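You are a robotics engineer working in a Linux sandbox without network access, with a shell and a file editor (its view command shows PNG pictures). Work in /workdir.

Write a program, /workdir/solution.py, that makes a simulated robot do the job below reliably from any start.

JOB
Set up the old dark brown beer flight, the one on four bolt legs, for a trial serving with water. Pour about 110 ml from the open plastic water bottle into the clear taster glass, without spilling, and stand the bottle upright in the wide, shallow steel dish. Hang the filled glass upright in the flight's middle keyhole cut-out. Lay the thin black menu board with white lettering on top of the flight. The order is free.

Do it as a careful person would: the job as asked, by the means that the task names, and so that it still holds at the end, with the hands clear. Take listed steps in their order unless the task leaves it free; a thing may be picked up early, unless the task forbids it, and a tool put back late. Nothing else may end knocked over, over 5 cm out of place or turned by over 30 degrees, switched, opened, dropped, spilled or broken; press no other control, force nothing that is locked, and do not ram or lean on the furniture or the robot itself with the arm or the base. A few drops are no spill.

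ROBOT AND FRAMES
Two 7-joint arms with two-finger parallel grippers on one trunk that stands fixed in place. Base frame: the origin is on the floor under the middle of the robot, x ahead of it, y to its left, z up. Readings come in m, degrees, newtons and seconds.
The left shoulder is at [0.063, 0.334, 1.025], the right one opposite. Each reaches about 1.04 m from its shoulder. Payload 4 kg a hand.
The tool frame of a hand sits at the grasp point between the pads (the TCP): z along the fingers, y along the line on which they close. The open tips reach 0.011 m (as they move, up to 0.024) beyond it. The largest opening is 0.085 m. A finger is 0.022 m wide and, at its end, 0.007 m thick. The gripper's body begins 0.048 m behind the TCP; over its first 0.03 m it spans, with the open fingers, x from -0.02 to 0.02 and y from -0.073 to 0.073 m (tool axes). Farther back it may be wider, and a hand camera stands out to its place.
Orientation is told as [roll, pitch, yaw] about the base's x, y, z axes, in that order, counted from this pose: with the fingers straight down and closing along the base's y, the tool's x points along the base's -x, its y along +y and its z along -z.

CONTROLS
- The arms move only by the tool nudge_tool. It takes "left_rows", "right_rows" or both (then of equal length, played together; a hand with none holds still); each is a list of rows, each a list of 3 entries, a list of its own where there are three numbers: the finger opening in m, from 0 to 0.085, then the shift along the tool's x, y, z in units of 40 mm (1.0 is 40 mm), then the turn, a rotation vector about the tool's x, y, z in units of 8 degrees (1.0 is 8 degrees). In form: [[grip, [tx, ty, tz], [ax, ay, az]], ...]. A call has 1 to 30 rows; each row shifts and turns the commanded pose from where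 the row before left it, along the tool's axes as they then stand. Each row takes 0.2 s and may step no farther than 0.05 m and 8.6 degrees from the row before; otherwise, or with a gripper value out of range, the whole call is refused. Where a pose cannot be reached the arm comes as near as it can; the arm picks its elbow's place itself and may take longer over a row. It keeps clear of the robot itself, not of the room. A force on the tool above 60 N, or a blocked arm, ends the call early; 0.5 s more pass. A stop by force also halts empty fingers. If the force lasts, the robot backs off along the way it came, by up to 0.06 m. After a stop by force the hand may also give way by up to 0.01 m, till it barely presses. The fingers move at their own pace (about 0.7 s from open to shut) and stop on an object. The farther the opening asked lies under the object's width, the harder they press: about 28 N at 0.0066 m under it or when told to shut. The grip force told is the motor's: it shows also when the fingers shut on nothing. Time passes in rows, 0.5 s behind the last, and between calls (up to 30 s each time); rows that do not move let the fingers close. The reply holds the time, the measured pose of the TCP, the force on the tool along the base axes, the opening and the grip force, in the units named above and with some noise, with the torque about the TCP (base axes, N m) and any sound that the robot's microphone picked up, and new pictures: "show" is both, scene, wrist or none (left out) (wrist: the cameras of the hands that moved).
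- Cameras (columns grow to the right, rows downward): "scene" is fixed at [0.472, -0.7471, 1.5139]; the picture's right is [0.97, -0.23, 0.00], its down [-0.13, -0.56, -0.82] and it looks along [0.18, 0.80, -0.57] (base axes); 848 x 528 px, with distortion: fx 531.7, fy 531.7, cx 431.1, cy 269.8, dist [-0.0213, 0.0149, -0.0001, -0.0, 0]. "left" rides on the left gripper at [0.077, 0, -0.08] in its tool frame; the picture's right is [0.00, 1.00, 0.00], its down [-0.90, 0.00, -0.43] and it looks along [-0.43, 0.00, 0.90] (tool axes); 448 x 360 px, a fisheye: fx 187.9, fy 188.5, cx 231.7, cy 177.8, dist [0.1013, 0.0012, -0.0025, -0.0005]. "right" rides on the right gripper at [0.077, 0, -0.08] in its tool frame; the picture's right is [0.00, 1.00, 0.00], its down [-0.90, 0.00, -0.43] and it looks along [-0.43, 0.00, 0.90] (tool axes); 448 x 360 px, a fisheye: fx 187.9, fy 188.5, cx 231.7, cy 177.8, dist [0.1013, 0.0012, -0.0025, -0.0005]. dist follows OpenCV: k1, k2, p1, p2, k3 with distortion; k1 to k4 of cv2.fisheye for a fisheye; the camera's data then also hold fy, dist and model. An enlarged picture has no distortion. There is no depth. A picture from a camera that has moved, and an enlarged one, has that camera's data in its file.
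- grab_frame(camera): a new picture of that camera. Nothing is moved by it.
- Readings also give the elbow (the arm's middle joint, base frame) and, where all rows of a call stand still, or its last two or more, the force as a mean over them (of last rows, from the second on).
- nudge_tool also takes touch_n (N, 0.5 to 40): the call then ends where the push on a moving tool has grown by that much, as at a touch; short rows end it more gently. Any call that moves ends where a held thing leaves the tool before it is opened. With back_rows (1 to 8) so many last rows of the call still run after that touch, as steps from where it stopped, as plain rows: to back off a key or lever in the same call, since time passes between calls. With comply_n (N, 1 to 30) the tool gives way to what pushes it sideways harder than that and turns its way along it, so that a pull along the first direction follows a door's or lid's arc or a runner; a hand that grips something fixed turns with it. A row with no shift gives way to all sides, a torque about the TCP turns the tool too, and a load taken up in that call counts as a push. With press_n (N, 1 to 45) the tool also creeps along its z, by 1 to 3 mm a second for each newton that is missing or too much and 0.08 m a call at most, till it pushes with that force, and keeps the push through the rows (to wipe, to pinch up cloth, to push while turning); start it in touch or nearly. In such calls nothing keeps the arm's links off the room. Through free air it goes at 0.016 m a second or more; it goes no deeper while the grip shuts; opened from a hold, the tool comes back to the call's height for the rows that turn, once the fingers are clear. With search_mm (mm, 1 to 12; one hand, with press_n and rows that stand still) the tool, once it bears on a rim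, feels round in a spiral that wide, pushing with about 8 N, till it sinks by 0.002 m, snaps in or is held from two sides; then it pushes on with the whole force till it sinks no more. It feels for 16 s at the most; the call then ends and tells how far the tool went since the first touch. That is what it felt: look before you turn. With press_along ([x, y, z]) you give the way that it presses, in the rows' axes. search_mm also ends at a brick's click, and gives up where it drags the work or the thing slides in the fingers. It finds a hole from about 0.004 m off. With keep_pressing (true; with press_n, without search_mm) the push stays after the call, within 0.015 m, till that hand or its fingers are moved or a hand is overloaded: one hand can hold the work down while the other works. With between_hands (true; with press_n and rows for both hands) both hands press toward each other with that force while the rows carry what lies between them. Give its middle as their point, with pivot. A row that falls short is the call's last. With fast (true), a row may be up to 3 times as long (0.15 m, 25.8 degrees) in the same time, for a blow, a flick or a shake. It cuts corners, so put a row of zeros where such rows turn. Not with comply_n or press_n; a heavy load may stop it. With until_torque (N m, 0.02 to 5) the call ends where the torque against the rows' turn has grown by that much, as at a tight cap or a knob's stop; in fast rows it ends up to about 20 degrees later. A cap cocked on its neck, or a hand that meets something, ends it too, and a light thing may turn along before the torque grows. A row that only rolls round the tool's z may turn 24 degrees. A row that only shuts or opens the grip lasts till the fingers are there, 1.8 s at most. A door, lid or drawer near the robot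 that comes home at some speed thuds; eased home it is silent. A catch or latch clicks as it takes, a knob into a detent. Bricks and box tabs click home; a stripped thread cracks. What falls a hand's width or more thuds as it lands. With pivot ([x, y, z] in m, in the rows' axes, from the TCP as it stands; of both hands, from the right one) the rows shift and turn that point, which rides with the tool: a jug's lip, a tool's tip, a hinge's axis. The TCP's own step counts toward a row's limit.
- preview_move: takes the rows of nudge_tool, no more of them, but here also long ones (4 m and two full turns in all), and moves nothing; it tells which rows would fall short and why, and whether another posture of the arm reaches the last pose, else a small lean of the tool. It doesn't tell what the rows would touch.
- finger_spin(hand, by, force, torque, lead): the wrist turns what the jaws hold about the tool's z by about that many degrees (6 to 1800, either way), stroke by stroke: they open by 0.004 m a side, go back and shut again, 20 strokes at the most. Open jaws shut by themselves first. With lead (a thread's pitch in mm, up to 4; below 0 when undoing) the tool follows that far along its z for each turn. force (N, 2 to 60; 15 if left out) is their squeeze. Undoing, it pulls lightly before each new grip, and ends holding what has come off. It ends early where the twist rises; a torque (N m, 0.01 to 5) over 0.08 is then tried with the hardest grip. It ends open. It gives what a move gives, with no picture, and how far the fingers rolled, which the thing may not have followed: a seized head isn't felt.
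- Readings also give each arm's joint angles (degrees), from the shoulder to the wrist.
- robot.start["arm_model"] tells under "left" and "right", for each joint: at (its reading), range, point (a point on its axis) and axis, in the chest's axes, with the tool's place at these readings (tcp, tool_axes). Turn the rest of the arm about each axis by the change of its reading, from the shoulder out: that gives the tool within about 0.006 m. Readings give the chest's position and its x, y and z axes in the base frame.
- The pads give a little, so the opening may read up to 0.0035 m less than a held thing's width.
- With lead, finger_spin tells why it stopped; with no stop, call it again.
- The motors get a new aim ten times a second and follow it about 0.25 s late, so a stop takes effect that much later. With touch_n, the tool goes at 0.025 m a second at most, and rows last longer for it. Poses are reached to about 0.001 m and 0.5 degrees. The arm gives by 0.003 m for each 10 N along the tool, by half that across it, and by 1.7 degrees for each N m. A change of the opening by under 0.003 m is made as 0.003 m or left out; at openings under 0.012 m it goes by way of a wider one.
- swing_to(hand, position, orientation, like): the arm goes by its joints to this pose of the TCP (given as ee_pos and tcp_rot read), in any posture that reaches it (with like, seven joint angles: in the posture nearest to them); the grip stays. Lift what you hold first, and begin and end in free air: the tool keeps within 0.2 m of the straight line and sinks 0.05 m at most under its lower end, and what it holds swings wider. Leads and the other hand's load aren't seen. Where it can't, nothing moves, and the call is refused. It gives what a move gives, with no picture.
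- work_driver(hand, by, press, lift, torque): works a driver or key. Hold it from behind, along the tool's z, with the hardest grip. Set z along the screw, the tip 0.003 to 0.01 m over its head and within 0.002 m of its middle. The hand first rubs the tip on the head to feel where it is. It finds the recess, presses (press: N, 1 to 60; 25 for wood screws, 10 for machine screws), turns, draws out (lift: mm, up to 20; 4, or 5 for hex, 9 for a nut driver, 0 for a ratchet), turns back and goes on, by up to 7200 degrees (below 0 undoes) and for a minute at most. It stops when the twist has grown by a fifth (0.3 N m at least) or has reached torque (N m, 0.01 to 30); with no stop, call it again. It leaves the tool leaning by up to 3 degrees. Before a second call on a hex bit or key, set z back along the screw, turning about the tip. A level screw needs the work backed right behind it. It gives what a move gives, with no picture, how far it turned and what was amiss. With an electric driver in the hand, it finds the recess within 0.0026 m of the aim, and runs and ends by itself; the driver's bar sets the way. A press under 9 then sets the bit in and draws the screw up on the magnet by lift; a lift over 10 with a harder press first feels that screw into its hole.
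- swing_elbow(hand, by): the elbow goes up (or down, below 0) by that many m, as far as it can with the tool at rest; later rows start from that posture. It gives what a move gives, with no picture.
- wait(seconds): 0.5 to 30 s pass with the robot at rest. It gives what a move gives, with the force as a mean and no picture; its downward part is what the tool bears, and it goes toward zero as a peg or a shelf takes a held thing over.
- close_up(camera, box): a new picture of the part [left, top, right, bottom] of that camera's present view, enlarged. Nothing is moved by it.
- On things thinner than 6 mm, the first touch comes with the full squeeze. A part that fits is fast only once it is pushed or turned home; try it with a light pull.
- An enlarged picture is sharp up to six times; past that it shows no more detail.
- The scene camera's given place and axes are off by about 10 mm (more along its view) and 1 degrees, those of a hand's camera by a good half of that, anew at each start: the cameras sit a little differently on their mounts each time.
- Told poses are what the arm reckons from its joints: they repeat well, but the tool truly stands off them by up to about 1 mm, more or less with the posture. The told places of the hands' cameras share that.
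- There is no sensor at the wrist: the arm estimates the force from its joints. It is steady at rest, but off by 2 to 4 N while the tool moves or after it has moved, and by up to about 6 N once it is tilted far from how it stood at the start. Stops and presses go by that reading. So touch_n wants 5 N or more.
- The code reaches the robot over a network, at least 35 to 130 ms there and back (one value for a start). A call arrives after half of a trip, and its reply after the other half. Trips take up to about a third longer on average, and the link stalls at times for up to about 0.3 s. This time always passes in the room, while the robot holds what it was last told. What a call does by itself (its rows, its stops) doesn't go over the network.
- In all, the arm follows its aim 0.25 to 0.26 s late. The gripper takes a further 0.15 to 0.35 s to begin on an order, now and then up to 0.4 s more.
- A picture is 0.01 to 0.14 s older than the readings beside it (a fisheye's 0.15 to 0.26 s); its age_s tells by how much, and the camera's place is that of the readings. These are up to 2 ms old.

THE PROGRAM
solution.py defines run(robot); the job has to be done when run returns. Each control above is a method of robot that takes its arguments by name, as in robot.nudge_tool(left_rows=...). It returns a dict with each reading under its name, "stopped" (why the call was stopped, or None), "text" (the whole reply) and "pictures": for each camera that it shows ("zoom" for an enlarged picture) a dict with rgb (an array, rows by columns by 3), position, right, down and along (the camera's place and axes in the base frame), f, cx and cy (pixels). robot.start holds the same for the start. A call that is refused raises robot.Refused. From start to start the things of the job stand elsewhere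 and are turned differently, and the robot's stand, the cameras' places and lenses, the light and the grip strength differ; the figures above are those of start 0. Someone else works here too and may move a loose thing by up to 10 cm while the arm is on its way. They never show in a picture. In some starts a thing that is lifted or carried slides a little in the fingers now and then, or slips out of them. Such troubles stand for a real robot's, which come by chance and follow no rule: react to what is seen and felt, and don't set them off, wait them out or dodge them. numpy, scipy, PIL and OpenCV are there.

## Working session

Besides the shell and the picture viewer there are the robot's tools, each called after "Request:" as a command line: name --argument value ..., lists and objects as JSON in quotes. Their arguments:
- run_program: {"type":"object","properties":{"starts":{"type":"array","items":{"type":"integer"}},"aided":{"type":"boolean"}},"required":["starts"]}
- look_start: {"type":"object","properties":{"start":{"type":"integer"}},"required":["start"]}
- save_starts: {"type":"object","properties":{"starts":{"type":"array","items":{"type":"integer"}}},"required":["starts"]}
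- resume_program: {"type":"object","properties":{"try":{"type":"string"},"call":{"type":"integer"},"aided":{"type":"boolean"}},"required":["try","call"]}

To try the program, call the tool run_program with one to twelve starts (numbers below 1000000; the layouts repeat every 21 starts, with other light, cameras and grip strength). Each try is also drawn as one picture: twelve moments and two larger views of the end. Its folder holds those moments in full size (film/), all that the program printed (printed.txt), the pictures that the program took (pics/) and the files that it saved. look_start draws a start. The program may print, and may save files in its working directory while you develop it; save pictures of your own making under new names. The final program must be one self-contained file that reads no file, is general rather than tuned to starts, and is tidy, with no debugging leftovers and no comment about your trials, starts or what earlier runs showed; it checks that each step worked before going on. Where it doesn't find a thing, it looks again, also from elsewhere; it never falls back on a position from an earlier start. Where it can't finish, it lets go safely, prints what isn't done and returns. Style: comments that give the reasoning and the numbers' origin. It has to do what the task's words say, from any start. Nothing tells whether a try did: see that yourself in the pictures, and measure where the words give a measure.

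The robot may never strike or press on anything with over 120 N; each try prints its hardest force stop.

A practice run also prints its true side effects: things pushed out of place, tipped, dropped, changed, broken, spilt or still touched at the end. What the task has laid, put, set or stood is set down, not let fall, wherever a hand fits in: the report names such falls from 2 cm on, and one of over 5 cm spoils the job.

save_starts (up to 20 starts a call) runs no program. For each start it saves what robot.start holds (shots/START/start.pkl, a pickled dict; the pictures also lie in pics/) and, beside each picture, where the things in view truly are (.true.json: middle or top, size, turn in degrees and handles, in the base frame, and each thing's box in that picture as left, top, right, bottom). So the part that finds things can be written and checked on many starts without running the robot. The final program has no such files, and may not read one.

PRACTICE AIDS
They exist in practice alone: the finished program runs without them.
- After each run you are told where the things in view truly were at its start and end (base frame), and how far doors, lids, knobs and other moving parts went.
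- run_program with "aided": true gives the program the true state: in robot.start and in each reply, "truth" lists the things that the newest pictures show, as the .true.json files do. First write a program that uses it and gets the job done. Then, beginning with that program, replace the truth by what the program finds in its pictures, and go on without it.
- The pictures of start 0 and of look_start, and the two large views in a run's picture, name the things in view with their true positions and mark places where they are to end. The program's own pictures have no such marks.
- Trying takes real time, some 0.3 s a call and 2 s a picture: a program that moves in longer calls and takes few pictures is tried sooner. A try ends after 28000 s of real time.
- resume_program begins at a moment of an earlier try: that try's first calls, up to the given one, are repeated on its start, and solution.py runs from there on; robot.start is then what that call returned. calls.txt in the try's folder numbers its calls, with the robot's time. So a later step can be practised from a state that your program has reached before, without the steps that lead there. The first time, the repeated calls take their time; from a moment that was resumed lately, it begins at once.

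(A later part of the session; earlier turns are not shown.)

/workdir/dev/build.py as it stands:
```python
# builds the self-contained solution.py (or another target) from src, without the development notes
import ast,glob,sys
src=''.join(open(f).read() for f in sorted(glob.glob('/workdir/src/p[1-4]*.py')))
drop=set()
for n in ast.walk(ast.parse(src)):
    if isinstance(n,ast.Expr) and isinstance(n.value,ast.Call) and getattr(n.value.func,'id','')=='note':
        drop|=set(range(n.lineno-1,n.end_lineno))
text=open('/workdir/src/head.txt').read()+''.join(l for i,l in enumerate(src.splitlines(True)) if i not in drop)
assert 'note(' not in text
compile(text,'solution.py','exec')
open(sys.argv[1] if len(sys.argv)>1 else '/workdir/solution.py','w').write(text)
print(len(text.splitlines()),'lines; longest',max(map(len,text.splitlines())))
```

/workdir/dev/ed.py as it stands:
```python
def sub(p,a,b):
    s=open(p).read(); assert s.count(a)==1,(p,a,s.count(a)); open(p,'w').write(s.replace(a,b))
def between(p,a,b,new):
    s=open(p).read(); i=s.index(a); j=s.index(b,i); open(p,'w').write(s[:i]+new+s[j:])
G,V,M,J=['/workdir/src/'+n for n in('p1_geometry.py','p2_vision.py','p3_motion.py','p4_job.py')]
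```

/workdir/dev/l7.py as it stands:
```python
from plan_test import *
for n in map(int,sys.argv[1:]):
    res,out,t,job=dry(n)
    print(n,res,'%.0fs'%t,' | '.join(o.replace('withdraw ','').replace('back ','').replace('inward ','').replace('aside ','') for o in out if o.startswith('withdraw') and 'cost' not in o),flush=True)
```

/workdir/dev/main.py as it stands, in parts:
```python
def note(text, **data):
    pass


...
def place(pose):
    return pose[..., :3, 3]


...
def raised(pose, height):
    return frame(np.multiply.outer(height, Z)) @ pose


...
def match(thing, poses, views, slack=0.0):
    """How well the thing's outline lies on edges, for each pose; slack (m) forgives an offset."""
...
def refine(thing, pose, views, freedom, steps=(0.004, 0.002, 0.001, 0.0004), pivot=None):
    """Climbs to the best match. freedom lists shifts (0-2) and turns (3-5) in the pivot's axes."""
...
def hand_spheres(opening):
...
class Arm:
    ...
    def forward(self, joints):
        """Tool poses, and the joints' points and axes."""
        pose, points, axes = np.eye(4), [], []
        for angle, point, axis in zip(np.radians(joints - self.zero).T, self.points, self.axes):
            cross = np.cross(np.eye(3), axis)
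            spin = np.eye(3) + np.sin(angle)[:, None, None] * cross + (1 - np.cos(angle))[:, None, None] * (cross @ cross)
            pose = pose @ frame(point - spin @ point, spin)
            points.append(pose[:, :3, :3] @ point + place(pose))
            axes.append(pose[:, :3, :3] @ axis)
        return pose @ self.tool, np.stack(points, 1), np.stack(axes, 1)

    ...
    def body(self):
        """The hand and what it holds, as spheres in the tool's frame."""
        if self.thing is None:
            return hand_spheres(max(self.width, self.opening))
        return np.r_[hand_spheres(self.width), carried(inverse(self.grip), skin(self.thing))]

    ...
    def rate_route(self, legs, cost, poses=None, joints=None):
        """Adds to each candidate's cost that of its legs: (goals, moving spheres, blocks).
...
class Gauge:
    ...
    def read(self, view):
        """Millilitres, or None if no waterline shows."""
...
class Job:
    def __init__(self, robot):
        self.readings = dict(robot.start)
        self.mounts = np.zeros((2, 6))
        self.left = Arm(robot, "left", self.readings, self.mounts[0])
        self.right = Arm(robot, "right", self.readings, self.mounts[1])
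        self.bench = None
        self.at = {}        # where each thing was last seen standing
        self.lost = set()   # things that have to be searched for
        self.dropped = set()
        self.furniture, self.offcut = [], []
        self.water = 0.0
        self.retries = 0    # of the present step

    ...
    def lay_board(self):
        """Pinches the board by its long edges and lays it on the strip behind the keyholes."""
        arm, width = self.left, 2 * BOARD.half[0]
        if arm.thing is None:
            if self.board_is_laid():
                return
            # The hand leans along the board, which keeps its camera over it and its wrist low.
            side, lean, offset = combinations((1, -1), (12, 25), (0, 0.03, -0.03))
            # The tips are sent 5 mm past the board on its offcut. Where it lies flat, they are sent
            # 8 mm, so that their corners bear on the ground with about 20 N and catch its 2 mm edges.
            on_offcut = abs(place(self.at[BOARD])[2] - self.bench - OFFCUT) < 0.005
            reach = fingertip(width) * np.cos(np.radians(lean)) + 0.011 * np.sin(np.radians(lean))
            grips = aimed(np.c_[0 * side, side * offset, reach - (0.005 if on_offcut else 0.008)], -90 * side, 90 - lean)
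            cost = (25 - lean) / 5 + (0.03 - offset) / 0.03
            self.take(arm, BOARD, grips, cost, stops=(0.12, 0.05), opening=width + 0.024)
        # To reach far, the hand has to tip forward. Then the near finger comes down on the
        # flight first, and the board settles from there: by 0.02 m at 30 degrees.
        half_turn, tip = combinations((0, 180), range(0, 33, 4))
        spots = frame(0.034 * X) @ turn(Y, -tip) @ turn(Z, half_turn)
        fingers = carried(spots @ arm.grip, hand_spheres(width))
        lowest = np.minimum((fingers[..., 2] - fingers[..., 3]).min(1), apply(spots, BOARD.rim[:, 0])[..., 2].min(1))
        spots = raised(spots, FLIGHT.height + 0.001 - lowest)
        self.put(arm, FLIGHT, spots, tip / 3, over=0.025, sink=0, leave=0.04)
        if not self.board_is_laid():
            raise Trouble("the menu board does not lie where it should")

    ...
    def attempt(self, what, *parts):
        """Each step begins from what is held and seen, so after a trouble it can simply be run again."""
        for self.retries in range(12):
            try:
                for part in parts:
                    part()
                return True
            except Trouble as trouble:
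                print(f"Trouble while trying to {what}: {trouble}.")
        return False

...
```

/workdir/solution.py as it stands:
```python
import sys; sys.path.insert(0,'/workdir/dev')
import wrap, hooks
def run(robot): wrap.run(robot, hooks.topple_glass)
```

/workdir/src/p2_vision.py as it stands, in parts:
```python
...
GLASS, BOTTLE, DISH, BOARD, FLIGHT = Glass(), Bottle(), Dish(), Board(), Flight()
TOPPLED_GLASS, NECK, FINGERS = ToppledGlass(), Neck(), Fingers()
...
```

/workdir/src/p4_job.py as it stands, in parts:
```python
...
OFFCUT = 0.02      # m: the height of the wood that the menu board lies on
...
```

```bash
cd /workdir; cat src/p2_vision.py
```

```text
# --------------------------------------------------------------------------
# Pictures
# --------------------------------------------------------------------------

class View:
    """An enlarged picture of a hand camera: it is sharp and has no distortion."""

    def __init__(self, picture, mount):
        self.rgb = np.asarray(picture["rgb"], np.uint8)
        self.f, self.centre = picture["f"], np.array([picture["cx"], picture["cy"]])
        u, _, v = np.linalg.svd(np.c_[picture["right"], picture["down"], picture["along"]])
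        self.told = frame(picture["position"], u @ v)
        self.mount = mount  # shift and rotation vector; one array for all views of a camera
        # In the logarithm a contrast counts alike in light and shade; 12 keeps the grain of black out.
        self.log = np.log(self.rgb.astype(np.float32) + 12)
        self.fields = {}

    @property
    def pose(self):
        return self.told @ frame(self.mount[:3], Rotation.from_rotvec(self.mount[3:]).as_matrix())

    def project(self, points):
        pose = self.pose.astype(np.float32)
        local = (points.astype(np.float32).reshape(-1, 3) - pose[:3, 3]) @ pose[:3, :3]
        pixels = local[:, :2] * (self.f / np.maximum(local[:, 2:], 1e-4)) + self.centre.astype(np.float32)
        return pixels.reshape(points.shape[:-1] + (2,))

    def inside(self, pixels):
        height, width = self.rgb.shape[:2]
        u, v = pixels[..., 0], pixels[..., 1]
        return (u > 1) & (u < width - 2) & (v > 1) & (v < height - 2)

    @staticmethod
    def sample(image, pixels):
        """The image's values at a (rows, columns, 2) array of pixels. OpenCV takes 32766 rows at a time."""
        parts = np.array_split(np.clip(pixels, -9, 9999), 1 + len(pixels) // 30000)
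        return np.concatenate([cv2.remap(image, part, None, cv2.INTER_LINEAR) for part in parts])

    def edges(self, blur):
        """Edge strength against its surroundings, as a vector at twice the edge's angle.

        With the angle doubled, a dark-to-light and a light-to-dark edge agree, which
        glass and steel need, and clutter of all directions cancels.
        """
        if 0 not in self.fields:
            smooth = cv2.GaussianBlur(self.log, (0, 0), 0.8)
            dx, dy = cv2.Scharr(smooth, -1, 1, 0), cv2.Scharr(smooth, -1, 0, 1)
            xx, yy, xy = (dx * dx).sum(2), (dy * dy).sum(2), (dx * dy).sum(2)
            size = np.sqrt(xx + yy) + 1e-6
            scale = size * (cv2.GaussianBlur(size, (0, 0), 3) + 1.5 * np.median(size))
            self.fields[0] = np.dstack([(yy - xx) / scale, -2 * xy / scale]).astype(np.float32)
        blur = int(min(round(blur), 8))
        if blur not in self.fields:
            self.fields[blur] = cv2.GaussianBlur(self.fields[0], (0, 0), blur)
        return self.fields[blur]

    def mask(self, tint):
        """1 where hue, saturation and brightness lie within the tint's bounds."""
        if tint not in self.fields:
            hsv = cv2.cvtColor(cv2.GaussianBlur(self.rgb.astype(np.float32) / 255, (0, 0), 0.6), cv2.COLOR_RGB2HSV)
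            low, high = np.array(tint, float).T
            self.fields[tint] = ((hsv >= low) & (hsv <= high)).all(2).astype(np.float32)
        return self.fields[tint]


# --------------------------------------------------------------------------
# The things. Sizes are in m, as measured in enlarged pictures; a thing's own
# frame has its origin in the middle of its foot and z upward.
# --------------------------------------------------------------------------

def circle(radius, height, degrees):
    radius, height, angle = np.broadcast_arrays(radius, height, np.radians(degrees))
    return np.stack([radius * np.cos(angle), radius * np.sin(angle), height], -1)


def strokes(points):
    """A line through the points as short strokes (..., n, 2, 3)."""
    return np.stack([points[..., :-1, :], points[..., 1:, :]], -2)


def polygon(corners, spacing):
    corners = np.array(corners, float)
    sides = [np.linspace(a, b, 1 + int(np.ceil(np.linalg.norm(b - a) / spacing)))
             for a, b in zip(corners, np.roll(corners, -1, 0))]
    return np.concatenate([strokes(side) for side in sides])


def hoop(radius, height, count=24):
    """A level circle. Its strokes are kept short so that their middles lie on it."""
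    return circle(radius, height, np.linspace(0, 360, count, endpoint=False)[:, None] + [-1, 1])


class Round:
    """A thing of revolution. profile: (height, outer radius) from the foot up."""

    turns = (0,)
    hoops = ()  # (radius, height) of circles that show all round
    bands = ()  # the same, of circles that show on the near side only
    sides = 6   # strokes for each side of the silhouette

    def radius(self, height):
        return np.interp(height, *np.transpose(self.profile))

    @property
    def height(self):
        return self.profile[-1][0]

    @property
    def half(self):
        return np.full(2, max(radius for _, radius in self.profile))

    def outline(self, eyes):
        """Strokes (len(eyes), n, 2, 3) along the edges seen from each eye."""
        facing = azimuth_of(eyes)[:, None, None]
        parts = [np.broadcast_to(hoop(r, z, 20), (len(eyes), 20, 2, 3)) for r, z in self.hoops]
        near = np.linspace(-65, 65, 7)[:, None] + [-1, 1]
        parts += [circle(r, z, facing + near) for r, z in self.bands]
        # The silhouette runs where the wall's normal is square to the line of sight.
        z = self.height * np.linspace(0.1, 0.85, self.sides)[:, None] + [-0.002, 0.002]
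        r = self.radius(z)
        slope = np.diff(r) / np.diff(z)
        cosine = (r + slope * (eyes[:, 2, None, None] - z)) / np.hypot(*eyes[:, :2].T)[:, None, None]
        angle = np.degrees(np.arccos(np.clip(cosine, -0.9, 0.9)))
        parts += [circle(r, z, facing + angle), circle(r, z, facing - angle)]
        return np.concatenate(parts, 1)


class Glass(Round):
    name = "glass"
    profile = [(0, 0.021), (0.105, 0.0333)]
    bore = [(0.0095, 0.0196), (0.105, 0.0307)]  # (height, inner radius)
    hoops = [(0.0333, 0.104), (0.0305, 0.104)]
    bands = [(0.021, 0.001), (0.0195, 0.0095)]
    sides = 10
    size = 0.06

    def outline(self, eyes):
        """From right above, as the holding hand sees it, the floor shows in place of the silhouette."""
        outline = super().outline(eyes)
        above = np.hypot(*eyes[:, :2].T) < 0.3 * eyes[:, 2]
        rim = 20 * len(self.hoops)
        outline[above, rim:] = hoop(*self.bands[1], outline.shape[1] - rim)
        return outline


class ToppledGlass(Round):
    """The glass on its side. Seen so, its edges are as straight as many others, so each part has to show."""

    rest = frame(0.0209 * Z) @ turn(Y, 83.3)  # its axis climbs by the wall's slope
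    turns = range(0, 360, 8)
    profile, hoops, bands, sides, size = Glass.profile, Glass.hoops[:1], Glass.bands[:1], 10, 0.06
    parts = 20, 27, 37  # the strokes with which the foot and the two sides begin


class Bottle(Round):
    name = "bottle"
    profile = [(0, 0.028), (0.012, 0.0315), (0.07, 0.0323), (0.134, 0.032), (0.15, 0.027), (0.17, 0.0193),
               (0.187, 0.013), (0.196, 0.016), (0.202, 0.016), (0.213, 0.0125)]
    hoops = [(0.012, 0.2125)]
    bands = [(0.0157, 0.2015), (0.0157, 0.197), (0.032, 0.1095), (0.032, 0.064)]  # neck ring, label
    sides = 12
    size = 0.1
    patch = circle(0.015, 0.199, np.arange(0, 360, 45))  # the yellow ring on its neck
    tint, tinted_share = ((34, 65), (0.35, 1), (0.25, 1)), 0.1


class Neck(Round):
    """The bottle's top, from the yellow ring up."""

    on_bottle = frame(0.197 * Z)
    profile = [(0, 0.0157), (0.0047, 0.0157), (0.0055, 0.0135), (0.016, 0.0128)]
    hoops = [(0.0123, 0.0155)]
    bands = [(0.0155, 0), (0.0155, 0.0045)]
    size = 0.03


class Dish(Round):
    name = "dish"
    profile = [(0, 0.066), (0.042, 0.075)]
    hoops = [(0.0745, 0.042), (0.0735, 0.042)]
    bands = []
    sides = 0
    size = 0.08


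class Board:
    name = "menu board"
    turns = range(-90, 90, 5)
    half = np.array([0.025, 0.1])  # its length lies along its y
    height = 0.002
    size = 0.1
    rim = polygon([(-0.025, -0.1, 0), (0.025, -0.1, 0), (0.025, 0.1, 0), (-0.025, 0.1, 0)], 0.0125) + 0.001 * Z
    patch = combinations((-0.016, 0.016), np.linspace(-0.08, 0.08, 4), (0.002,)).T  # beside its lettering
    tint, tinted_share = ((0, 360), (0, 0.3), (0, 0.5)), 0.3

    def outline(self, eyes):
        return np.broadcast_to(self.rim, (len(eyes),) + self.rim.shape)


class Flight:
    name = "flight"
    turns = range(-45, 46, 3)
    half = np.array([0.08, 0.15])  # its length lies along its y, the keyholes open toward -x
    under, height = 0.089, 0.109   # the plank's faces over the bench
    size = 0.15
    keyhole_x, keyhole_pitch, keyhole_radius, neck = -0.031, 0.087, 0.027, 0.0225
    bolts = [(-0.056, 0.135), (-0.058, -0.133), (0.060, 0.133), (0.058, -0.125)]
    patch = combinations((-0.035, 0.005, 0.04), (-0.13, -0.0435, 0.0435, 0.13), (0.109,)).T  # between the keyholes
    # Its reddish brown has a hue of 20 degrees; the oak flight and the bench have 30 and are lighter.
    tint, tinted_share = ((5, 26), (0.2, 0.7), (0.15, 0.7)), 0.4

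    def __init__(self):
        (x, y), corners = self.half, []
        mouth = 180 - np.degrees(np.arcsin(self.neck / self.keyhole_radius))
        for middle in self.keyhole_pitch * np.array([1, 0, -1]):
            arc = circle(self.keyhole_radius, 0, np.linspace(mouth, -mouth, 11)) + [self.keyhole_x, middle, 0]
            corners += [(-x, middle + self.neck, 0), *arc, (-x, middle - self.neck, 0)]
        self.rim = polygon(corners + [(-x, -y, 0), (x, -y, 0), (x, y, 0), (-x, y, 0)], 0.02)
        self.heads = np.concatenate([hoop(0.011, self.height + 0.001, 6) + [*bolt, 0] for bolt in self.bolts])

    def outline(self, eyes):
        # Of a side that faces the eye the lower edge stands out against the bench, else the upper.
        outward = np.cross(self.rim[:, 1] - self.rim[:, 0], Z)
        faces = ((eyes[:, None] - self.rim[:, 0]) * outward).sum(2) > 0
        rim = self.rim + np.where(faces, self.under + 0.002, self.height - 0.002)[..., None, None] * Z
        return np.concatenate([rim, np.broadcast_to(self.heads, (len(eyes),) + self.heads.shape)], 1)


class Fingers:
    """The open fingers' pads, in the tool's frame: the edges that their own camera sees."""

    height, size = 0.011, 0.05
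    pad = np.concatenate([strokes(np.linspace(start, end, 7)) for start, end in (
        ((-0.0105, 0.0427, -0.022), (-0.0105, 0.0427, 0.008)),  # the inner face's far edge
        ((-0.007, 0.0427, 0.0113), (0.007, 0.0427, 0.0113)),    # its end
        ((0.011, 0.0435, 0.009), (0.011, 0.049, 0.009)),        # the near side's rounded end
        ((0.011, 0.0496, -0.022), (0.011, 0.0496, 0.008)))])    # and its outer edge
    rim = np.r_[pad, pad * [1, -1, 1]]
    outline = Board.outline


GLASS, BOTTLE, DISH, BOARD, FLIGHT = Glass(), Bottle(), Dish(), Board(), Flight()
TOPPLED_GLASS, NECK, FINGERS = ToppledGlass(), Neck(), Fingers()


def middle_of(thing, pose):
    return place(pose) + thing.height / 2 * pose[:3, 2]


def is_toppled(pose):
    return lean_of(pose) > 60


def match(thing, poses, views, slack=0.0):
    """How well the thing's outline lies on edges, for each pose; slack (m) forgives an offset."""
    total, weight = 0, 0
    for view in views:
        eye = place(view.pose)
        eyes = np.einsum("nji,nj->ni", poses[:, :3, :3], eye - place(poses))
        outline = thing.outline(eyes)
        ends = view.project(apply(poses, outline.reshape(len(poses), -1, 3))).reshape(outline.shape[:-1] + (2,))
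        middle, way = (ends[:, :, 0] + ends[:, :, 1]) / 2, ends[:, :, 1] - ends[:, :, 0]
        distance = np.median(np.linalg.norm(eyes - [0, 0, thing.height], axis=1))
        field = view.sample(view.edges(slack * view.f / distance), middle)
        du, dv = way[..., 0], way[..., 1]
        along = (field[..., 0] * (du * du - dv * dv) + field[..., 1] * 2 * du * dv) / (du * du + dv * dv + 1e-9)
        seen = view.inside(middle)
        total, weight = total + along * seen, weight + seen.mean(1)
    parts = [np.maximum(part.mean(1), 0) for part in np.split(total, getattr(thing, "parts", ()), 1)]
    # A place that hardly shows must not win by a few chance edges.
    return np.prod(parts, 0) ** (1 / len(parts)) / np.maximum(weight, max(0.7, 0.35 * len(views)))


def refine(thing, pose, views, freedom, steps=(0.004, 0.002, 0.001, 0.0004), pivot=None):
    """Climbs to the best match. freedom lists shifts (0-2) and turns (3-5) in the pivot's axes."""
    pivot = pose if pivot is None else pivot
    own = inverse(pivot) @ pose
    moves = np.zeros((3 ** len(freedom), 6))
    moves[:, freedom] = combinations(*[(0, -1, 1)] * len(freedom)).T
    for step in steps:
        trials = frame(moves[:, :3] * step, Rotation.from_rotvec(moves[:, 3:] * step / thing.size).as_matrix())
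        for _ in range(8):
            scores = match(thing, pivot @ trials @ own, views, slack=0.6 * step)
            pivot = pivot @ trials[scores.argmax()]
            if scores.argmax() == 0:
                break
    pose = pivot @ own
    return pose, match(thing, pose[None], views)[0]


def settle(thing, pose, view):
    """Lets the fit of a round thing in one view slide along the line of sight.

    Seen from the side, each mm by which its foot's height is off would else shift it by up to 5 mm.
    """
    sight, lifts = middle_of(thing, pose) - place(view.pose), np.arange(-0.005, 0.0051, 0.001)
    fits = [refine(thing, start, [view], [0, 1], steps=(0.002, 0.001, 0.0004))
            for start in frame(np.outer(lifts / sight[2], sight)) @ pose]
    return fits[np.argmax([score for _, score in fits] - (lifts / 0.018) ** 2)]


def tinted(thing, poses, views, points=None):
    """The share of the thing's patch, or of other points, that has its colour, for each pose."""
    total, weight = np.zeros(len(poses)), np.zeros(len(poses))
    for view in views:
        pixels = view.project(apply(poses, thing.patch if points is None else points))
        seen = view.inside(pixels)
        total += (view.sample(view.mask(thing.tint), pixels) * seen).mean(1)
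        weight += seen.mean(1)
    return total / np.maximum(weight, 1)


def search(thing, views, corner, opposite, rest, plausible, by_colour):
    """The best poses, with their scores, that have the middle within a rectangle.

    rest is a pose that gives the height and the lean.
    """
    step, freedom = (0.005, [0, 1]) if len(thing.turns) == 1 else (0.007, [0, 1, 5])
    x, y = np.meshgrid(*[np.arange(a, b, step) for a, b in zip(corner, opposite)])
    places, poses = frame(np.c_[x.ravel(), y.ravel(), np.zeros(x.size)]), []
    for angle in thing.turns:
        turned = places @ (turn(Z, angle) @ frame(middle_of(thing, rest) * [-1, -1, 0]) @ rest)
        poses.append(turned[tinted(thing, turned, views) > thing.tinted_share] if by_colour else turned)
    poses = np.concatenate(poses)
    if len(poses) == 0:
        return []
    batches = np.array_split(poses, 1 + len(poses) // 1000)
    scores = np.concatenate([match(thing, batch, views, slack=0.6 * step) for batch in batches])
    found = []
    while len(found) < 6 and scores.max() > 0:
        pose = poses[scores.argmax()]
        scores[np.linalg.norm(place(poses) - place(pose), axis=1) < 0.015] = 0
        if plausible(pose):
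            found.append(refine(thing, pose, views, freedom, pivot=frame(middle_of(thing, pose))))
    return found


def grasp_point(view, tool):
    """Where the open fingers show the TCP to be, in the camera's own frame."""
    steps = np.arange(-0.03, 0.0301, 0.002)
    poses = tool @ frame(combinations(steps, steps[5:-5], steps).T)
    pose, score = refine(FINGERS, poses[match(FINGERS, poses, [view], slack=0.001).argmax()], [view], [0, 1, 2],
                         steps=(0.001, 0.0004, 0.0002))
    note('fingers %.2f' % score)
    return place(inverse(view.pose) @ pose)


def calibrate(views, tools, mounts):
    """Corrects both cameras' mounts in place and returns the bench's height.

    The cameras sit about 5 mm and 0.5 degrees off their told places. The first two views,
    taken at the given tool poses, show the open fingers, and that fixes the cameras' places.
    Their turns follow from the spots that two views share, as the rays to those have to meet.
    """
    sift = cv2.SIFT_create(contrastThreshold=0.015, enable_precise_upscale=True)
    rays, marks = [], []
    for view in views:
        grey = cv2.createCLAHE(2.0, (4, 4)).apply(cv2.cvtColor(view.rgb, cv2.COLOR_RGB2GRAY))
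        spots, described = sift.detectAndCompute(grey, None)
        ray = np.c_[(np.array([s.pt for s in spots]) - view.centre) / view.f, np.ones(len(spots))]
        rays.append(ray / np.linalg.norm(ray, axis=1, keepdims=True))
        marks.append(np.sqrt(described / described.sum(1, keepdims=True)))
    pairs = [(i, j, rays[i][best.queryIdx], rays[j][best.trainIdx])
             for i, j in itertools.combinations(range(len(views)), 2)
             for best, second in cv2.BFMatcher().knnMatch(marks[i], marks[j], 2)
             if best.distance < 0.8 * second.distance]
    first, second, ray_a, ray_b = map(np.array, zip(*pairs))
    told = np.array([place(inverse(view.told) @ tool) for view, tool in zip(views, tools)])

    def meet(turns, seen):
        """For each pair: the angle by which the rays miss, their meeting point, range and parallax."""
        mounts[:, 3:] = turns.reshape(-1, 3)
        mounts[:, :3] = told - Rotation.from_rotvec(mounts[:, 3:]).apply(seen)
        poses = np.array([view.pose for view in views])
        a = np.einsum("nij,nj->ni", poses[first, :3, :3], ray_a)
        b = np.einsum("nij,nj->ni", poses[second, :3, :3], ray_b)
        base = place(poses[second]) - place(poses[first])
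        normal, side_a, side_b = np.cross(a, b), np.cross(base, a), np.cross(base, b)
        miss = (normal * base).sum(1) / np.sqrt((side_a ** 2 + side_b ** 2).sum(1) + 1e-12)
        sine = np.linalg.norm(normal, axis=1) + 1e-9
        range_a, range_b = (side_b * normal).sum(1) / sine ** 2, (side_a * normal).sum(1) / sine ** 2
        return miss, place(poses[first]) + a * range_a[:, None], np.minimum(range_a, range_b), sine

    turns = mounts[:, 3:].ravel()
    for limit in (0.04, 0.01, 0.004):  # radians: from the mounts' error down to one pixel
        seen = np.array([grasp_point(view, tool) for view, tool in zip(views, tools)])
        miss, points, distance, sine = meet(turns, seen)
        good = (abs(miss) < limit) & (distance > 0.15) & (distance < 1.5) & (sine > 0.1)
        good &= points[:, 2] > 0.7
        turns = least_squares(lambda turns: meet(turns, seen)[0][good] * 4 / limit, turns, loss="cauchy").x
    miss, points, _, sine = meet(turns, seen)
    note('calibrated %d pairs %.3f' % (good.sum(), np.median(abs(miss[good])) * 1e3))
    # The bench is the lowest level on which many of the spots lie.
    heights = np.sort(points[good & (sine > 0.25), 2])
    crowded = heights[:-20][heights[20:] - heights[:-20] < 0.004]
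    if len(crowded) == 0:
        raise Trouble("the pictures share too few spots to show the bench")
    return np.median(heights[abs(heights - crowded[0] - 0.003) < 0.008])


def held_bottle(tool, pose, views):
    """Where the held bottle is, or None. The holding hand's view comes first.

    That camera is 5 cm from the neck. The yellow ring shows the neck's direction and its
    edges the range, to about 2 mm, which is what a pour needs. The bottle's outline then
    only has to tell how it has swivelled.
    """
    facing = azimuth_of(place(inverse(pose) @ views[0].pose))
    near, sides = facing + np.linspace(-70, 70, 9), facing + np.repeat([-75, 75], 5)
    on_ring = np.r_[circle(0.0153, 0.198, near), circle(0.0153, 0.2005, near)]
    off_ring = np.r_[circle(0.0157, 0.195, near), circle(0.0172, 0.199, sides)]
    along, across = np.arange(-0.036, 0.0361, 0.001), np.arange(-0.004, 0.0041, 0.001)
    poses = frame(combinations(along, across, along).T @ tool[:3, :3].T) @ pose
    yellow = tinted(BOTTLE, poses, views[:1], on_ring) - tinted(BOTTLE, poses, views[:1], off_ring)
    if yellow.max() < 0.5:
        return None
    likely = yellow > 0.6 * yellow.max()
    necks = poses[likely] @ NECK.on_bottle
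    neck = necks[(match(NECK, necks, views, slack=0.0005) + 0.5 * yellow[likely]).argmax()]
    neck = refine(NECK, neck, views, [0, 1, 2], steps=(0.0004,))[0]
    note('ring %.2f neck %.2f' % (yellow.max(), match(NECK, neck[None], views)[0]))
    swivel = np.arange(-30, 30.1, 0.5)
    poses = frame(place(neck)) @ turn(tool[:3, 1], swivel) @ frame(axes=neck[:3, :3]) @ inverse(NECK.on_bottle)
    return poses[(match(BOTTLE, poses, views, slack=0.001) - abs(swivel) / 300).argmax()]


def held_glass(tool, pose, views):
    """Where the held glass is, or None. It can slide any way along the pads and swivel between them."""
    steps = np.arange(-0.018, 0.0181, 0.0015)
    x, z, swivel = combinations(steps, steps, np.arange(-12, 12.1, 2))
    poses = tool @ frame(np.c_[x, 0 * x, z]) @ turn(Y, swivel) @ inverse(tool) @ pose
    best = (match(GLASS, poses, views, slack=0.001) - abs(swivel) / 200).argmax()
    pose, score = refine(GLASS, poses[best], views, [0, 1, 2, 4], steps=(0.001, 0.0004), pivot=tool)
    note('glass score %.2f' % score)
    return pose if score > 0.25 else None
```

```bash
cd /workdir/dev; python3 build.py /tmp/s.py; awk 'length>120{print NR": "length": "$0}' /tmp/s.py; python3 -m pyflakes /tmp/s.py 2>&1 | head; python3 - <<'EOF'
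import ast,re
s=open('/tmp/s.py').read(); t=ast.parse(s)
names=set()
for n in ast.walk(t):
    if isinstance(n,(ast.FunctionDef,ast.ClassDef)): names.add(n.name)
    if isinstance(n,ast.Name) and isinstance(n.ctx,ast.Store): names.add(n.id)
    if isinstance(n,ast.Attribute) and isinstance(n.ctx,ast.Store): names.add(n.attr)
    if isinstance(n,ast.arg): names.add(n.arg)
print([n for n in names if len(re.findall(r'\b%s\b'%re.escape(n),s))<2])
for f in ast.walk(t):
    if isinstance(f,ast.FunctionDef):
        st={n.id for n in ast.walk(f) if isinstance(n,ast.Name) and isinstance(n.ctx,ast.Store)}|{a.arg for a in f.args.args}
        ld={n.id for n in ast.walk(f) if isinstance(n,ast.Name) and isinstance(n.ctx,ast.Load)}
        u=st-ld-{'_','self'}
        if u: print(f.name,u)
EOF
```

```text
1591 lines; longest 127
670: 122:             spin = np.eye(3) + np.sin(angle)[:, None, None] * cross + (1 - np.cos(angle))[:, None, None] * (cross @ cross)
1226: 125:         spot_cost, ((_, postures),) = watcher.rate_route([(spots, watcher.body(), blocks)], spot_cost + swing, hover, joints)
1259: 127:         legs = [(start, hand_spheres(arm.width), blocks)] + [(way, body, blocks) for way in (middle, end, raised(goals, over))]
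1352: 121:             grips = aimed(np.c_[0 * side, side * offset, reach - (0.005 if on_offcut else 0.008)], -90 * side, 90 - lean)
python3.13: No module named pyflakes
[]
grasp_point {'score'}
```

```bash
cd /workdir/dev; cat > e76.py <<'EOF'
from ed import *
sub(M,'''            cross = np.cross(np.eye(3), axis)
            spin = np.eye(3) + np.sin(angle)[:, None, None] * cross + (1 - np.cos(angle))[:, None, None] * (cross @ cross)
''','''            cross, angle = np.cross(np.eye(3), axis), angle[:, None, None]
            spin = np.eye(3) + np.sin(angle) * cross + (1 - np.cos(angle)) * (cross @ cross)
''')
sub(J,'''        spot_cost, ((_, postures),) = watcher.rate_route([(spots, watcher.body(), blocks)], spot_cost + swing, hover, joints)
''','''        descent = [(spots, watcher.body(), blocks)]
        spot_cost, ((_, postures),) = watcher.rate_route(descent, spot_cost + swing, hover, joints)
''')
sub(J,'''        legs = [(start, hand_spheres(arm.width), blocks)] + [(way, body, blocks) for way in (middle, end, raised(goals, over))]
''','''        legs = [(start, hand_spheres(arm.width), blocks)]
        legs += [(way, body, blocks) for way in (middle, end, raised(goals, over))]
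''')
sub(J,'''            on_offcut = abs(place(self.at[BOARD])[2] - self.bench - OFFCUT) < 0.005
''','''            depth = 0.005 if abs(place(self.at[BOARD])[2] - self.bench - OFFCUT) < 0.005 else 0.008
''')
sub(J,"reach - (0.005 if on_offcut else 0.008)]","reach - depth]")
sub(V,'''    pose, score = refine(FINGERS, poses[match(FINGERS, poses, [view], slack=0.001).argmax()], [view], [0, 1, 2],
                         steps=(0.001, 0.0004, 0.0002))
    note('fingers %.2f' % score)
''','''    pose = poses[match(FINGERS, poses, [view], slack=0.001).argmax()]
    pose = refine(FINGERS, pose, [view], [0, 1, 2], steps=(0.001, 0.0004, 0.0002))[0]
''')
sub(J,'''        self.at = {}        # where each thing was last seen standing
        self.lost = set()   # things that have to be searched for
        self.dropped = set()
''','''        self.at = {}          # where each thing was last seen at rest
        self.lost = set()     # things that have to be searched for
        self.dropped = set()  # things that have slipped out of a hand
''')
sub(J,"        self.retries = 0    # of the present step","        self.retries = 0      # of the present step")
sub(J,"            except Trouble as trouble:\n","            except (Trouble, ValueError) as trouble:  # a ValueError is a fit that had nothing to work on\n")
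EOF
python3 e76.py; python3 build.py /tmp/s.py; awk 'length>120{print NR": "length": "$0}' /tmp/s.py; sed -n '/^PORTION/,$p' /tmp/s.py | sed -n '225,420p'
```

```text
1593 lines; longest 120
    def withdraw(self, arm):
        """Takes a hand up to where it can swing: back along its fingers, then up and, if need be, in or aside."""
        if place(arm.aim)[2] > self.bench + HOVER - 0.005:
            return
        backs = (0, 0.04, 0.08, 0.12) if arm.thing is None else (0,)
        back, inward, aside = combinations(backs, (0, 0.07, 0.14), (0, 0.15, 0.3))
        away = backed(arm.aim, back)
        up = frame(np.outer(arm.sign * aside, Y)) @ self.hovering(arm, away, inward)
        for blocks in (self.blocks(arm), self.room()):  # at a pinch, the robot keeps its arms apart by itself
            cost = arm.rate_route([(up, arm.body(), blocks)], 10 * (back + inward + 2 * aside), away)[0]
            if np.isfinite(cost.min()):
                break
        else:  # with something close all round, the way the hand came is the safest
            cost = 200 * (inward + aside - back)
        best = self.choose(cost, "withdraw the hand")
        arm.go(away[best], up[best])

    def park(self, arm):
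        """Puts an empty hand out of the other one's way, with a step aside first if the swing needs it."""
        position, azimuth, pitch = PARKED
        goal = aimed(np.multiply(position, (1, arm.sign, 1)), azimuth, pitch)
        if arm.thing is not None or gap(arm.aim, goal)[0] < 0.01:
            return
        self.withdraw(arm)
        shifts = combinations((0, -0.1, 0.1), arm.sign * np.array([0, 0.1, 0.2]), (0, 0.08)).T
        asides, blocks = frame(shifts) @ arm.aim, self.blocks(arm)
        cost, ((_, postures),) = arm.rate_route([(asides, arm.body(), blocks)], 10 * np.linalg.norm(shifts, axis=1))
        joints, swing = arm.rate_swing(np.broadcast_to(goal, asides.shape), blocks, postures[-1])
        best = self.choose(cost + swing, "park the hand")
        if best:
            arm.go(asides[best])
        arm.swing(goal, joints[best])

    def take(self, arm, thing, grips, cost, stops, opening):
        """Picks a thing up by the best of the grips (tool poses in its frame).

        On its way in, the hand stops at the given distances to look again.
        """
        if self.other(arm).thing is not None:  # that hand will be needed for its camera
            self.put_aside(self.other(arm))
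        self.park(self.other(arm))
        self.withdraw(arm)
        inward = np.repeat((0, 0.14), len(grips))
        grips, cost = np.r_[grips, grips], np.r_[cost, cost + 3]
        tools, hand = self.at[thing] @ grips, hand_spheres(opening)
        near = backed(tools, stops[0])
        hover = self.hovering(arm, near, inward)
        everything, others = self.blocks(arm), self.blocks(arm, without=(thing,))
        joints, swing = arm.rate_swing(hover, everything)
        legs = [(near, hand, everything), (backed(tools, 0.005), hand, others), (raised(tools, 0.1), hand, others)]
        best = self.choose(arm.rate_route(legs, cost + swing, hover, joints)[0], f"take the {thing.name}")
        arm.swing(hover[best], joints[best])
        arm.opening = opening
        for back in stops:
            arm.go(backed(self.at[thing] @ grips[best], back))
            self.look_again(thing, arm)
        arm.go(self.at[thing] @ grips[best], pace=(0.015, 4))
        width = 2 * float(BOARD.half[0] if thing is BOARD else thing.radius(place(grips[best])[2]))
        arm.set_opening(width - 0.015)  # from 0.0066 m under the width on, the grip is the hardest
        if abs(arm.width - width) > 0.006:
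            arm.set_opening(opening)
            self.lost.add(thing)
            raise Trouble(f"the fingers did not close on the {thing.name}")
        arm.thing, arm.grip, arm.slipped = thing, grips[best], False
        arm.go(raised(arm.aim, 0.03), pace=(0.008, 4))
        self.check_grip(arm)

    def check_grip(self, arm, watcher=None):
        """Makes sure that the thing is still held; with both cameras, also measures how it has slid."""
        thing, pose = arm.thing, arm.pose @ inverse(arm.grip)
        if not arm.holding:
            raise Trouble(f"the {thing.name} has slipped out of the fingers")
        if watcher is None or thing is BOARD:  # the board has 5 mm of pad under it, so it holds or it drops
            return
        views = [hand.look(hand.box_around(thing, pose, 0.012)) for hand in (arm, watcher)]
        seen = (held_bottle if thing is BOTTLE else held_glass)(arm.pose, pose, views)
        if seen is not None:
            ends = np.outer((0, thing.height), Z)
            slide = np.linalg.norm(place(inverse(seen) @ arm.pose) - place(arm.grip))
            if np.linalg.norm(apply(seen, ends) - apply(pose, ends), axis=1).max() > 0.002:  # the fit's own error
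                arm.grip = inverse(seen) @ arm.pose
            if slide > 0.008:  # the hand's way has to be planned anew
                raise Trouble(f"the {thing.name} has slid by {slide:.3f} m in the fingers")

    def post_watcher(self, arm, cost, tracks, busy, spots, spot_cost, target, points):
        """Picks one of the arm's routes, and sends the free hand to watch a target from the best spot.

        The spot has to be clear of the whole route, and see the target's points while the
        arm is on the legs that busy names. Gives the route's number.
        """
        watcher = self.other(arm)
        self.withdraw(watcher)
        hover, blocks = self.hovering(watcher, spots), self.blocks(watcher)
        joints, swing = watcher.rate_swing(hover, blocks)
        self.choose(swing, f"watch the {target.name}")
        descent = [(spots, watcher.body(), blocks)]
        spot_cost, ((_, postures),) = watcher.rate_route(descent, spot_cost + swing, hover, joints)
        watchers = np.concatenate([carried(spots, watcher.body()), watcher.link_spheres(postures[-1])], 1)
        lines = self.sight_lines(spots, target, points)
        hidden = clearance(lines[:, :, :8], self.room(without=(target,))).min(2) < 0
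        totals = np.full((len(cost), len(spots)), np.inf)
        for route in np.argsort(cost)[:min(10, np.isfinite(cost).sum())]:
            swept = [arm.blocks(ways[::-2, route], postures[::-2, route]) for ways, postures in tracks]
            working = [arm.blocks(ways[-1:, route], postures[-1:, route]) for ways, postures in tracks[busy]]
            covered = hidden | (clearance(lines, np.concatenate(working)).min(2) < 0)
            room = clearance(watchers, np.concatenate(swept)) - 0.01
            totals[route] = cost[route] + spot_cost + crowding(room) + 12 * covered.mean(1)
        route, spot = np.unravel_index(self.choose(totals.ravel(), f"watch the {target.name}"), totals.shape)
        watcher.swing(hover[spot], joints[spot])
        watcher.go(spots[spot])
        self.look_again(target, watcher)
        return route

    def carry(self, arm, spots, cost, over, leave):
        """Brings the held thing to a height over the best of the spots (poses of the thing).

        Gives that spot's number, and the tracks from there down and away again.
        """
        self.park(self.other(arm))
        spot, level, swerve = combinations(range(len(spots)), (0.07, 0.145, 0.25), (0, -0.12, 0.12))
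        spot = spot.astype(int)
        goals, heights = spots[spot] @ arm.grip, place(spots[spot])[:, 2] - self.bench
        height = place(arm.aim @ inverse(arm.grip))[2] - self.bench
        start = raised(arm.aim, np.maximum(level - height, 0))
        end = raised(goals, np.maximum(level - heights, over))
        middle = blend(start, end, [0.5])[0]
        middle[:, :3, 3] += circle(swerve, 0, azimuth_of(place(end) - place(start)) + 90)
        body, blocks = arm.body(), self.blocks(arm)
        # The thing may begin inside the dish or a keyhole, so on the way up only the hand is checked.
        legs = [(start, hand_spheres(arm.width), blocks)]
        legs += [(way, body, blocks) for way in (middle, end, raised(goals, over))]
        legs += [(raised(way, 0.008), hand_spheres(LET_GO[arm.thing]), blocks) for way in (goals, backed(goals, leave))]
        cost, tracks = arm.rate_route(legs, cost[spot] + 12 * level + 15 * abs(swerve))
        best = self.choose(cost, f"put the {arm.thing.name} down")
        arm.go(start[best], *([middle[best]] if swerve[best] else []), end[best], raised(goals[best], over))
        return spot[best], [(ways[:, [best]], postures[:, [best]]) for ways, postures in tracks[3:]]

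    def lower(self, arm, spot, sink, leave):
        """Lowers the thing till it touches or has gone sink past the spot, opens, and backs away."""
        goal, height = spot @ arm.grip, 0.016
        arm.go(raised(goal, height), pace=(0.008, 3))
        for _ in range(2):  # the force reading drifts by 4 N, so an early touch has to come twice
            # At 1.5 mm a row the stop, which acts 0.25 s late, lets the push grow by 6 N more at most.
            heights = np.linspace(height, -sink, 2 + int((height + sink) / 0.0015))[1:]
            arm.follow(raised(goal, heights), touch_n=7)
            height = place(arm.aim)[2] - place(goal)[2]
            if height < 0.005:
                break
        self.check_grip(arm)
        self.release(arm)
        arm.go(backed(arm.aim, leave), pace=(0.015, 4))

    def release(self, arm):
        """Opens the hand, and takes what it held to stand right under it till a look tells better."""
        thing, pose = arm.thing, arm.pose @ inverse(arm.grip)
        x, y, z = place(pose)
        rests = frame([(x, y, level) for level in self.levels(thing)]) @ turn(Z, azimuth_of(pose[:3, 0]))
        under = [rest for rest in rests[1:] if place(rest)[2] < z + 0.01 and self.plausible(thing, rest)]
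        self.at[thing] = under[-1] if under else rests[0]
        if thing is GLASS and is_toppled(pose):
            self.at[thing] = frame((x, y, self.bench)) @ turn(Z, azimuth_of(pose[:3, 2])) @ TOPPLED_GLASS.rest
        arm.thing = arm.grip = None
        arm.set_opening(LET_GO[thing])

    def put(self, arm, support, spots, cost, over, sink, leave):
        """Sets the held thing down at the best of the spots (its poses in the support's frame).

        The holding hand's camera is half blind, so the other hand looks at the support and
        the thing before it goes down.
        """
        thing, watcher = arm.thing, self.other(arm)
        best, tracks = self.carry(arm, self.at[support] @ spots, cost, over, leave)
        edge = circle(1, 0, np.arange(0, 360, 45)) * [*support.half, 0] + support.height * Z
        self.post_watcher(arm, np.zeros(1), tracks, slice(1), *self.lookouts(support), support, edge)
        self.check_grip(arm, watcher)
        spot = self.at[support] @ spots[best]
        arm.go(*raised(spot @ arm.grip, [over, 0.016]), pace=(0.008, 3))
        self.check_grip(arm, watcher)
        self.lower(arm, spot, sink, leave)
        self.look_again(thing, arm)
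        self.park(watcher)

    def put_aside(self, arm):
        """Sets the held thing down where it was taken, or on the bench near there."""
        taken = self.at[arm.thing]
        rests, cost = turn(Z, [azimuth_of(taken[:3, 0])]), np.zeros(1)
        if is_toppled(taken):  # upright if the grip allows that; else crosswise in the open, for a better grip
            rests = np.r_[turn(Z, np.arange(-180, 180, 30)), turn(Z, [-90, 90]) @ TOPPLED_GLASS.rest]
            cost = np.r_[np.zeros(12), 20, 20]
        x, y, rest = combinations((0, -0.08, 0.08, -0.16), (0, 0.08, -0.08), range(len(rests)))
        spots = frame(np.c_[x, y, 0 * x] + [*place(taken)[:2], self.bench]) @ rests[rest.astype(int)]
        spare = clearance(carried(spots, skin(arm.thing)), self.room()[1:]).min(1)  # from all but the bench
        cost = cost[rest.astype(int)] + 30 * np.hypot(x, y) + 150 * np.maximum(0.06 - spare, 0)
        cost[(spare < 0.008) | (place(spots)[:, 0] < BENCH_FRONT + 0.06)] = np.inf
        spots, cost = np.r_[spots, taken[None]], np.r_[cost, 40 if is_toppled(taken) else -1]
        best, _ = self.carry(arm, spots, cost, over=0.03, leave=0.06)
```

```bash
cd /workdir/dev; python3 -c "import ds"; python3 l7.py 0 7 15 | cut -c1-20; python3 build.py; rm -rf src_v4; cp -r ../src src_v4; cp ../solution.py cand_v4.py; grep -nE "open\(|pickle|note|HOOK|start [0-9]|trial|run [0-9]" ../solution.py
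```

```text
0 ok 8s 0.00 0.07 0.
7 ok 10s 0.00 0.07 0
15 ok 7s 0.00 0.07 0
1593 lines; longest 120
1:"""Sets up the old beer flight for a trial serving with water.
388:        trials = frame(moves[:, :3] * step, Rotation.from_rotvec(moves[:, 3:] * step / thing.size).as_matrix())
390:            scores = match(thing, pivot @ trials @ own, views, slack=0.6 * step)
391:            pivot = pivot @ trials[scores.argmax()]
```

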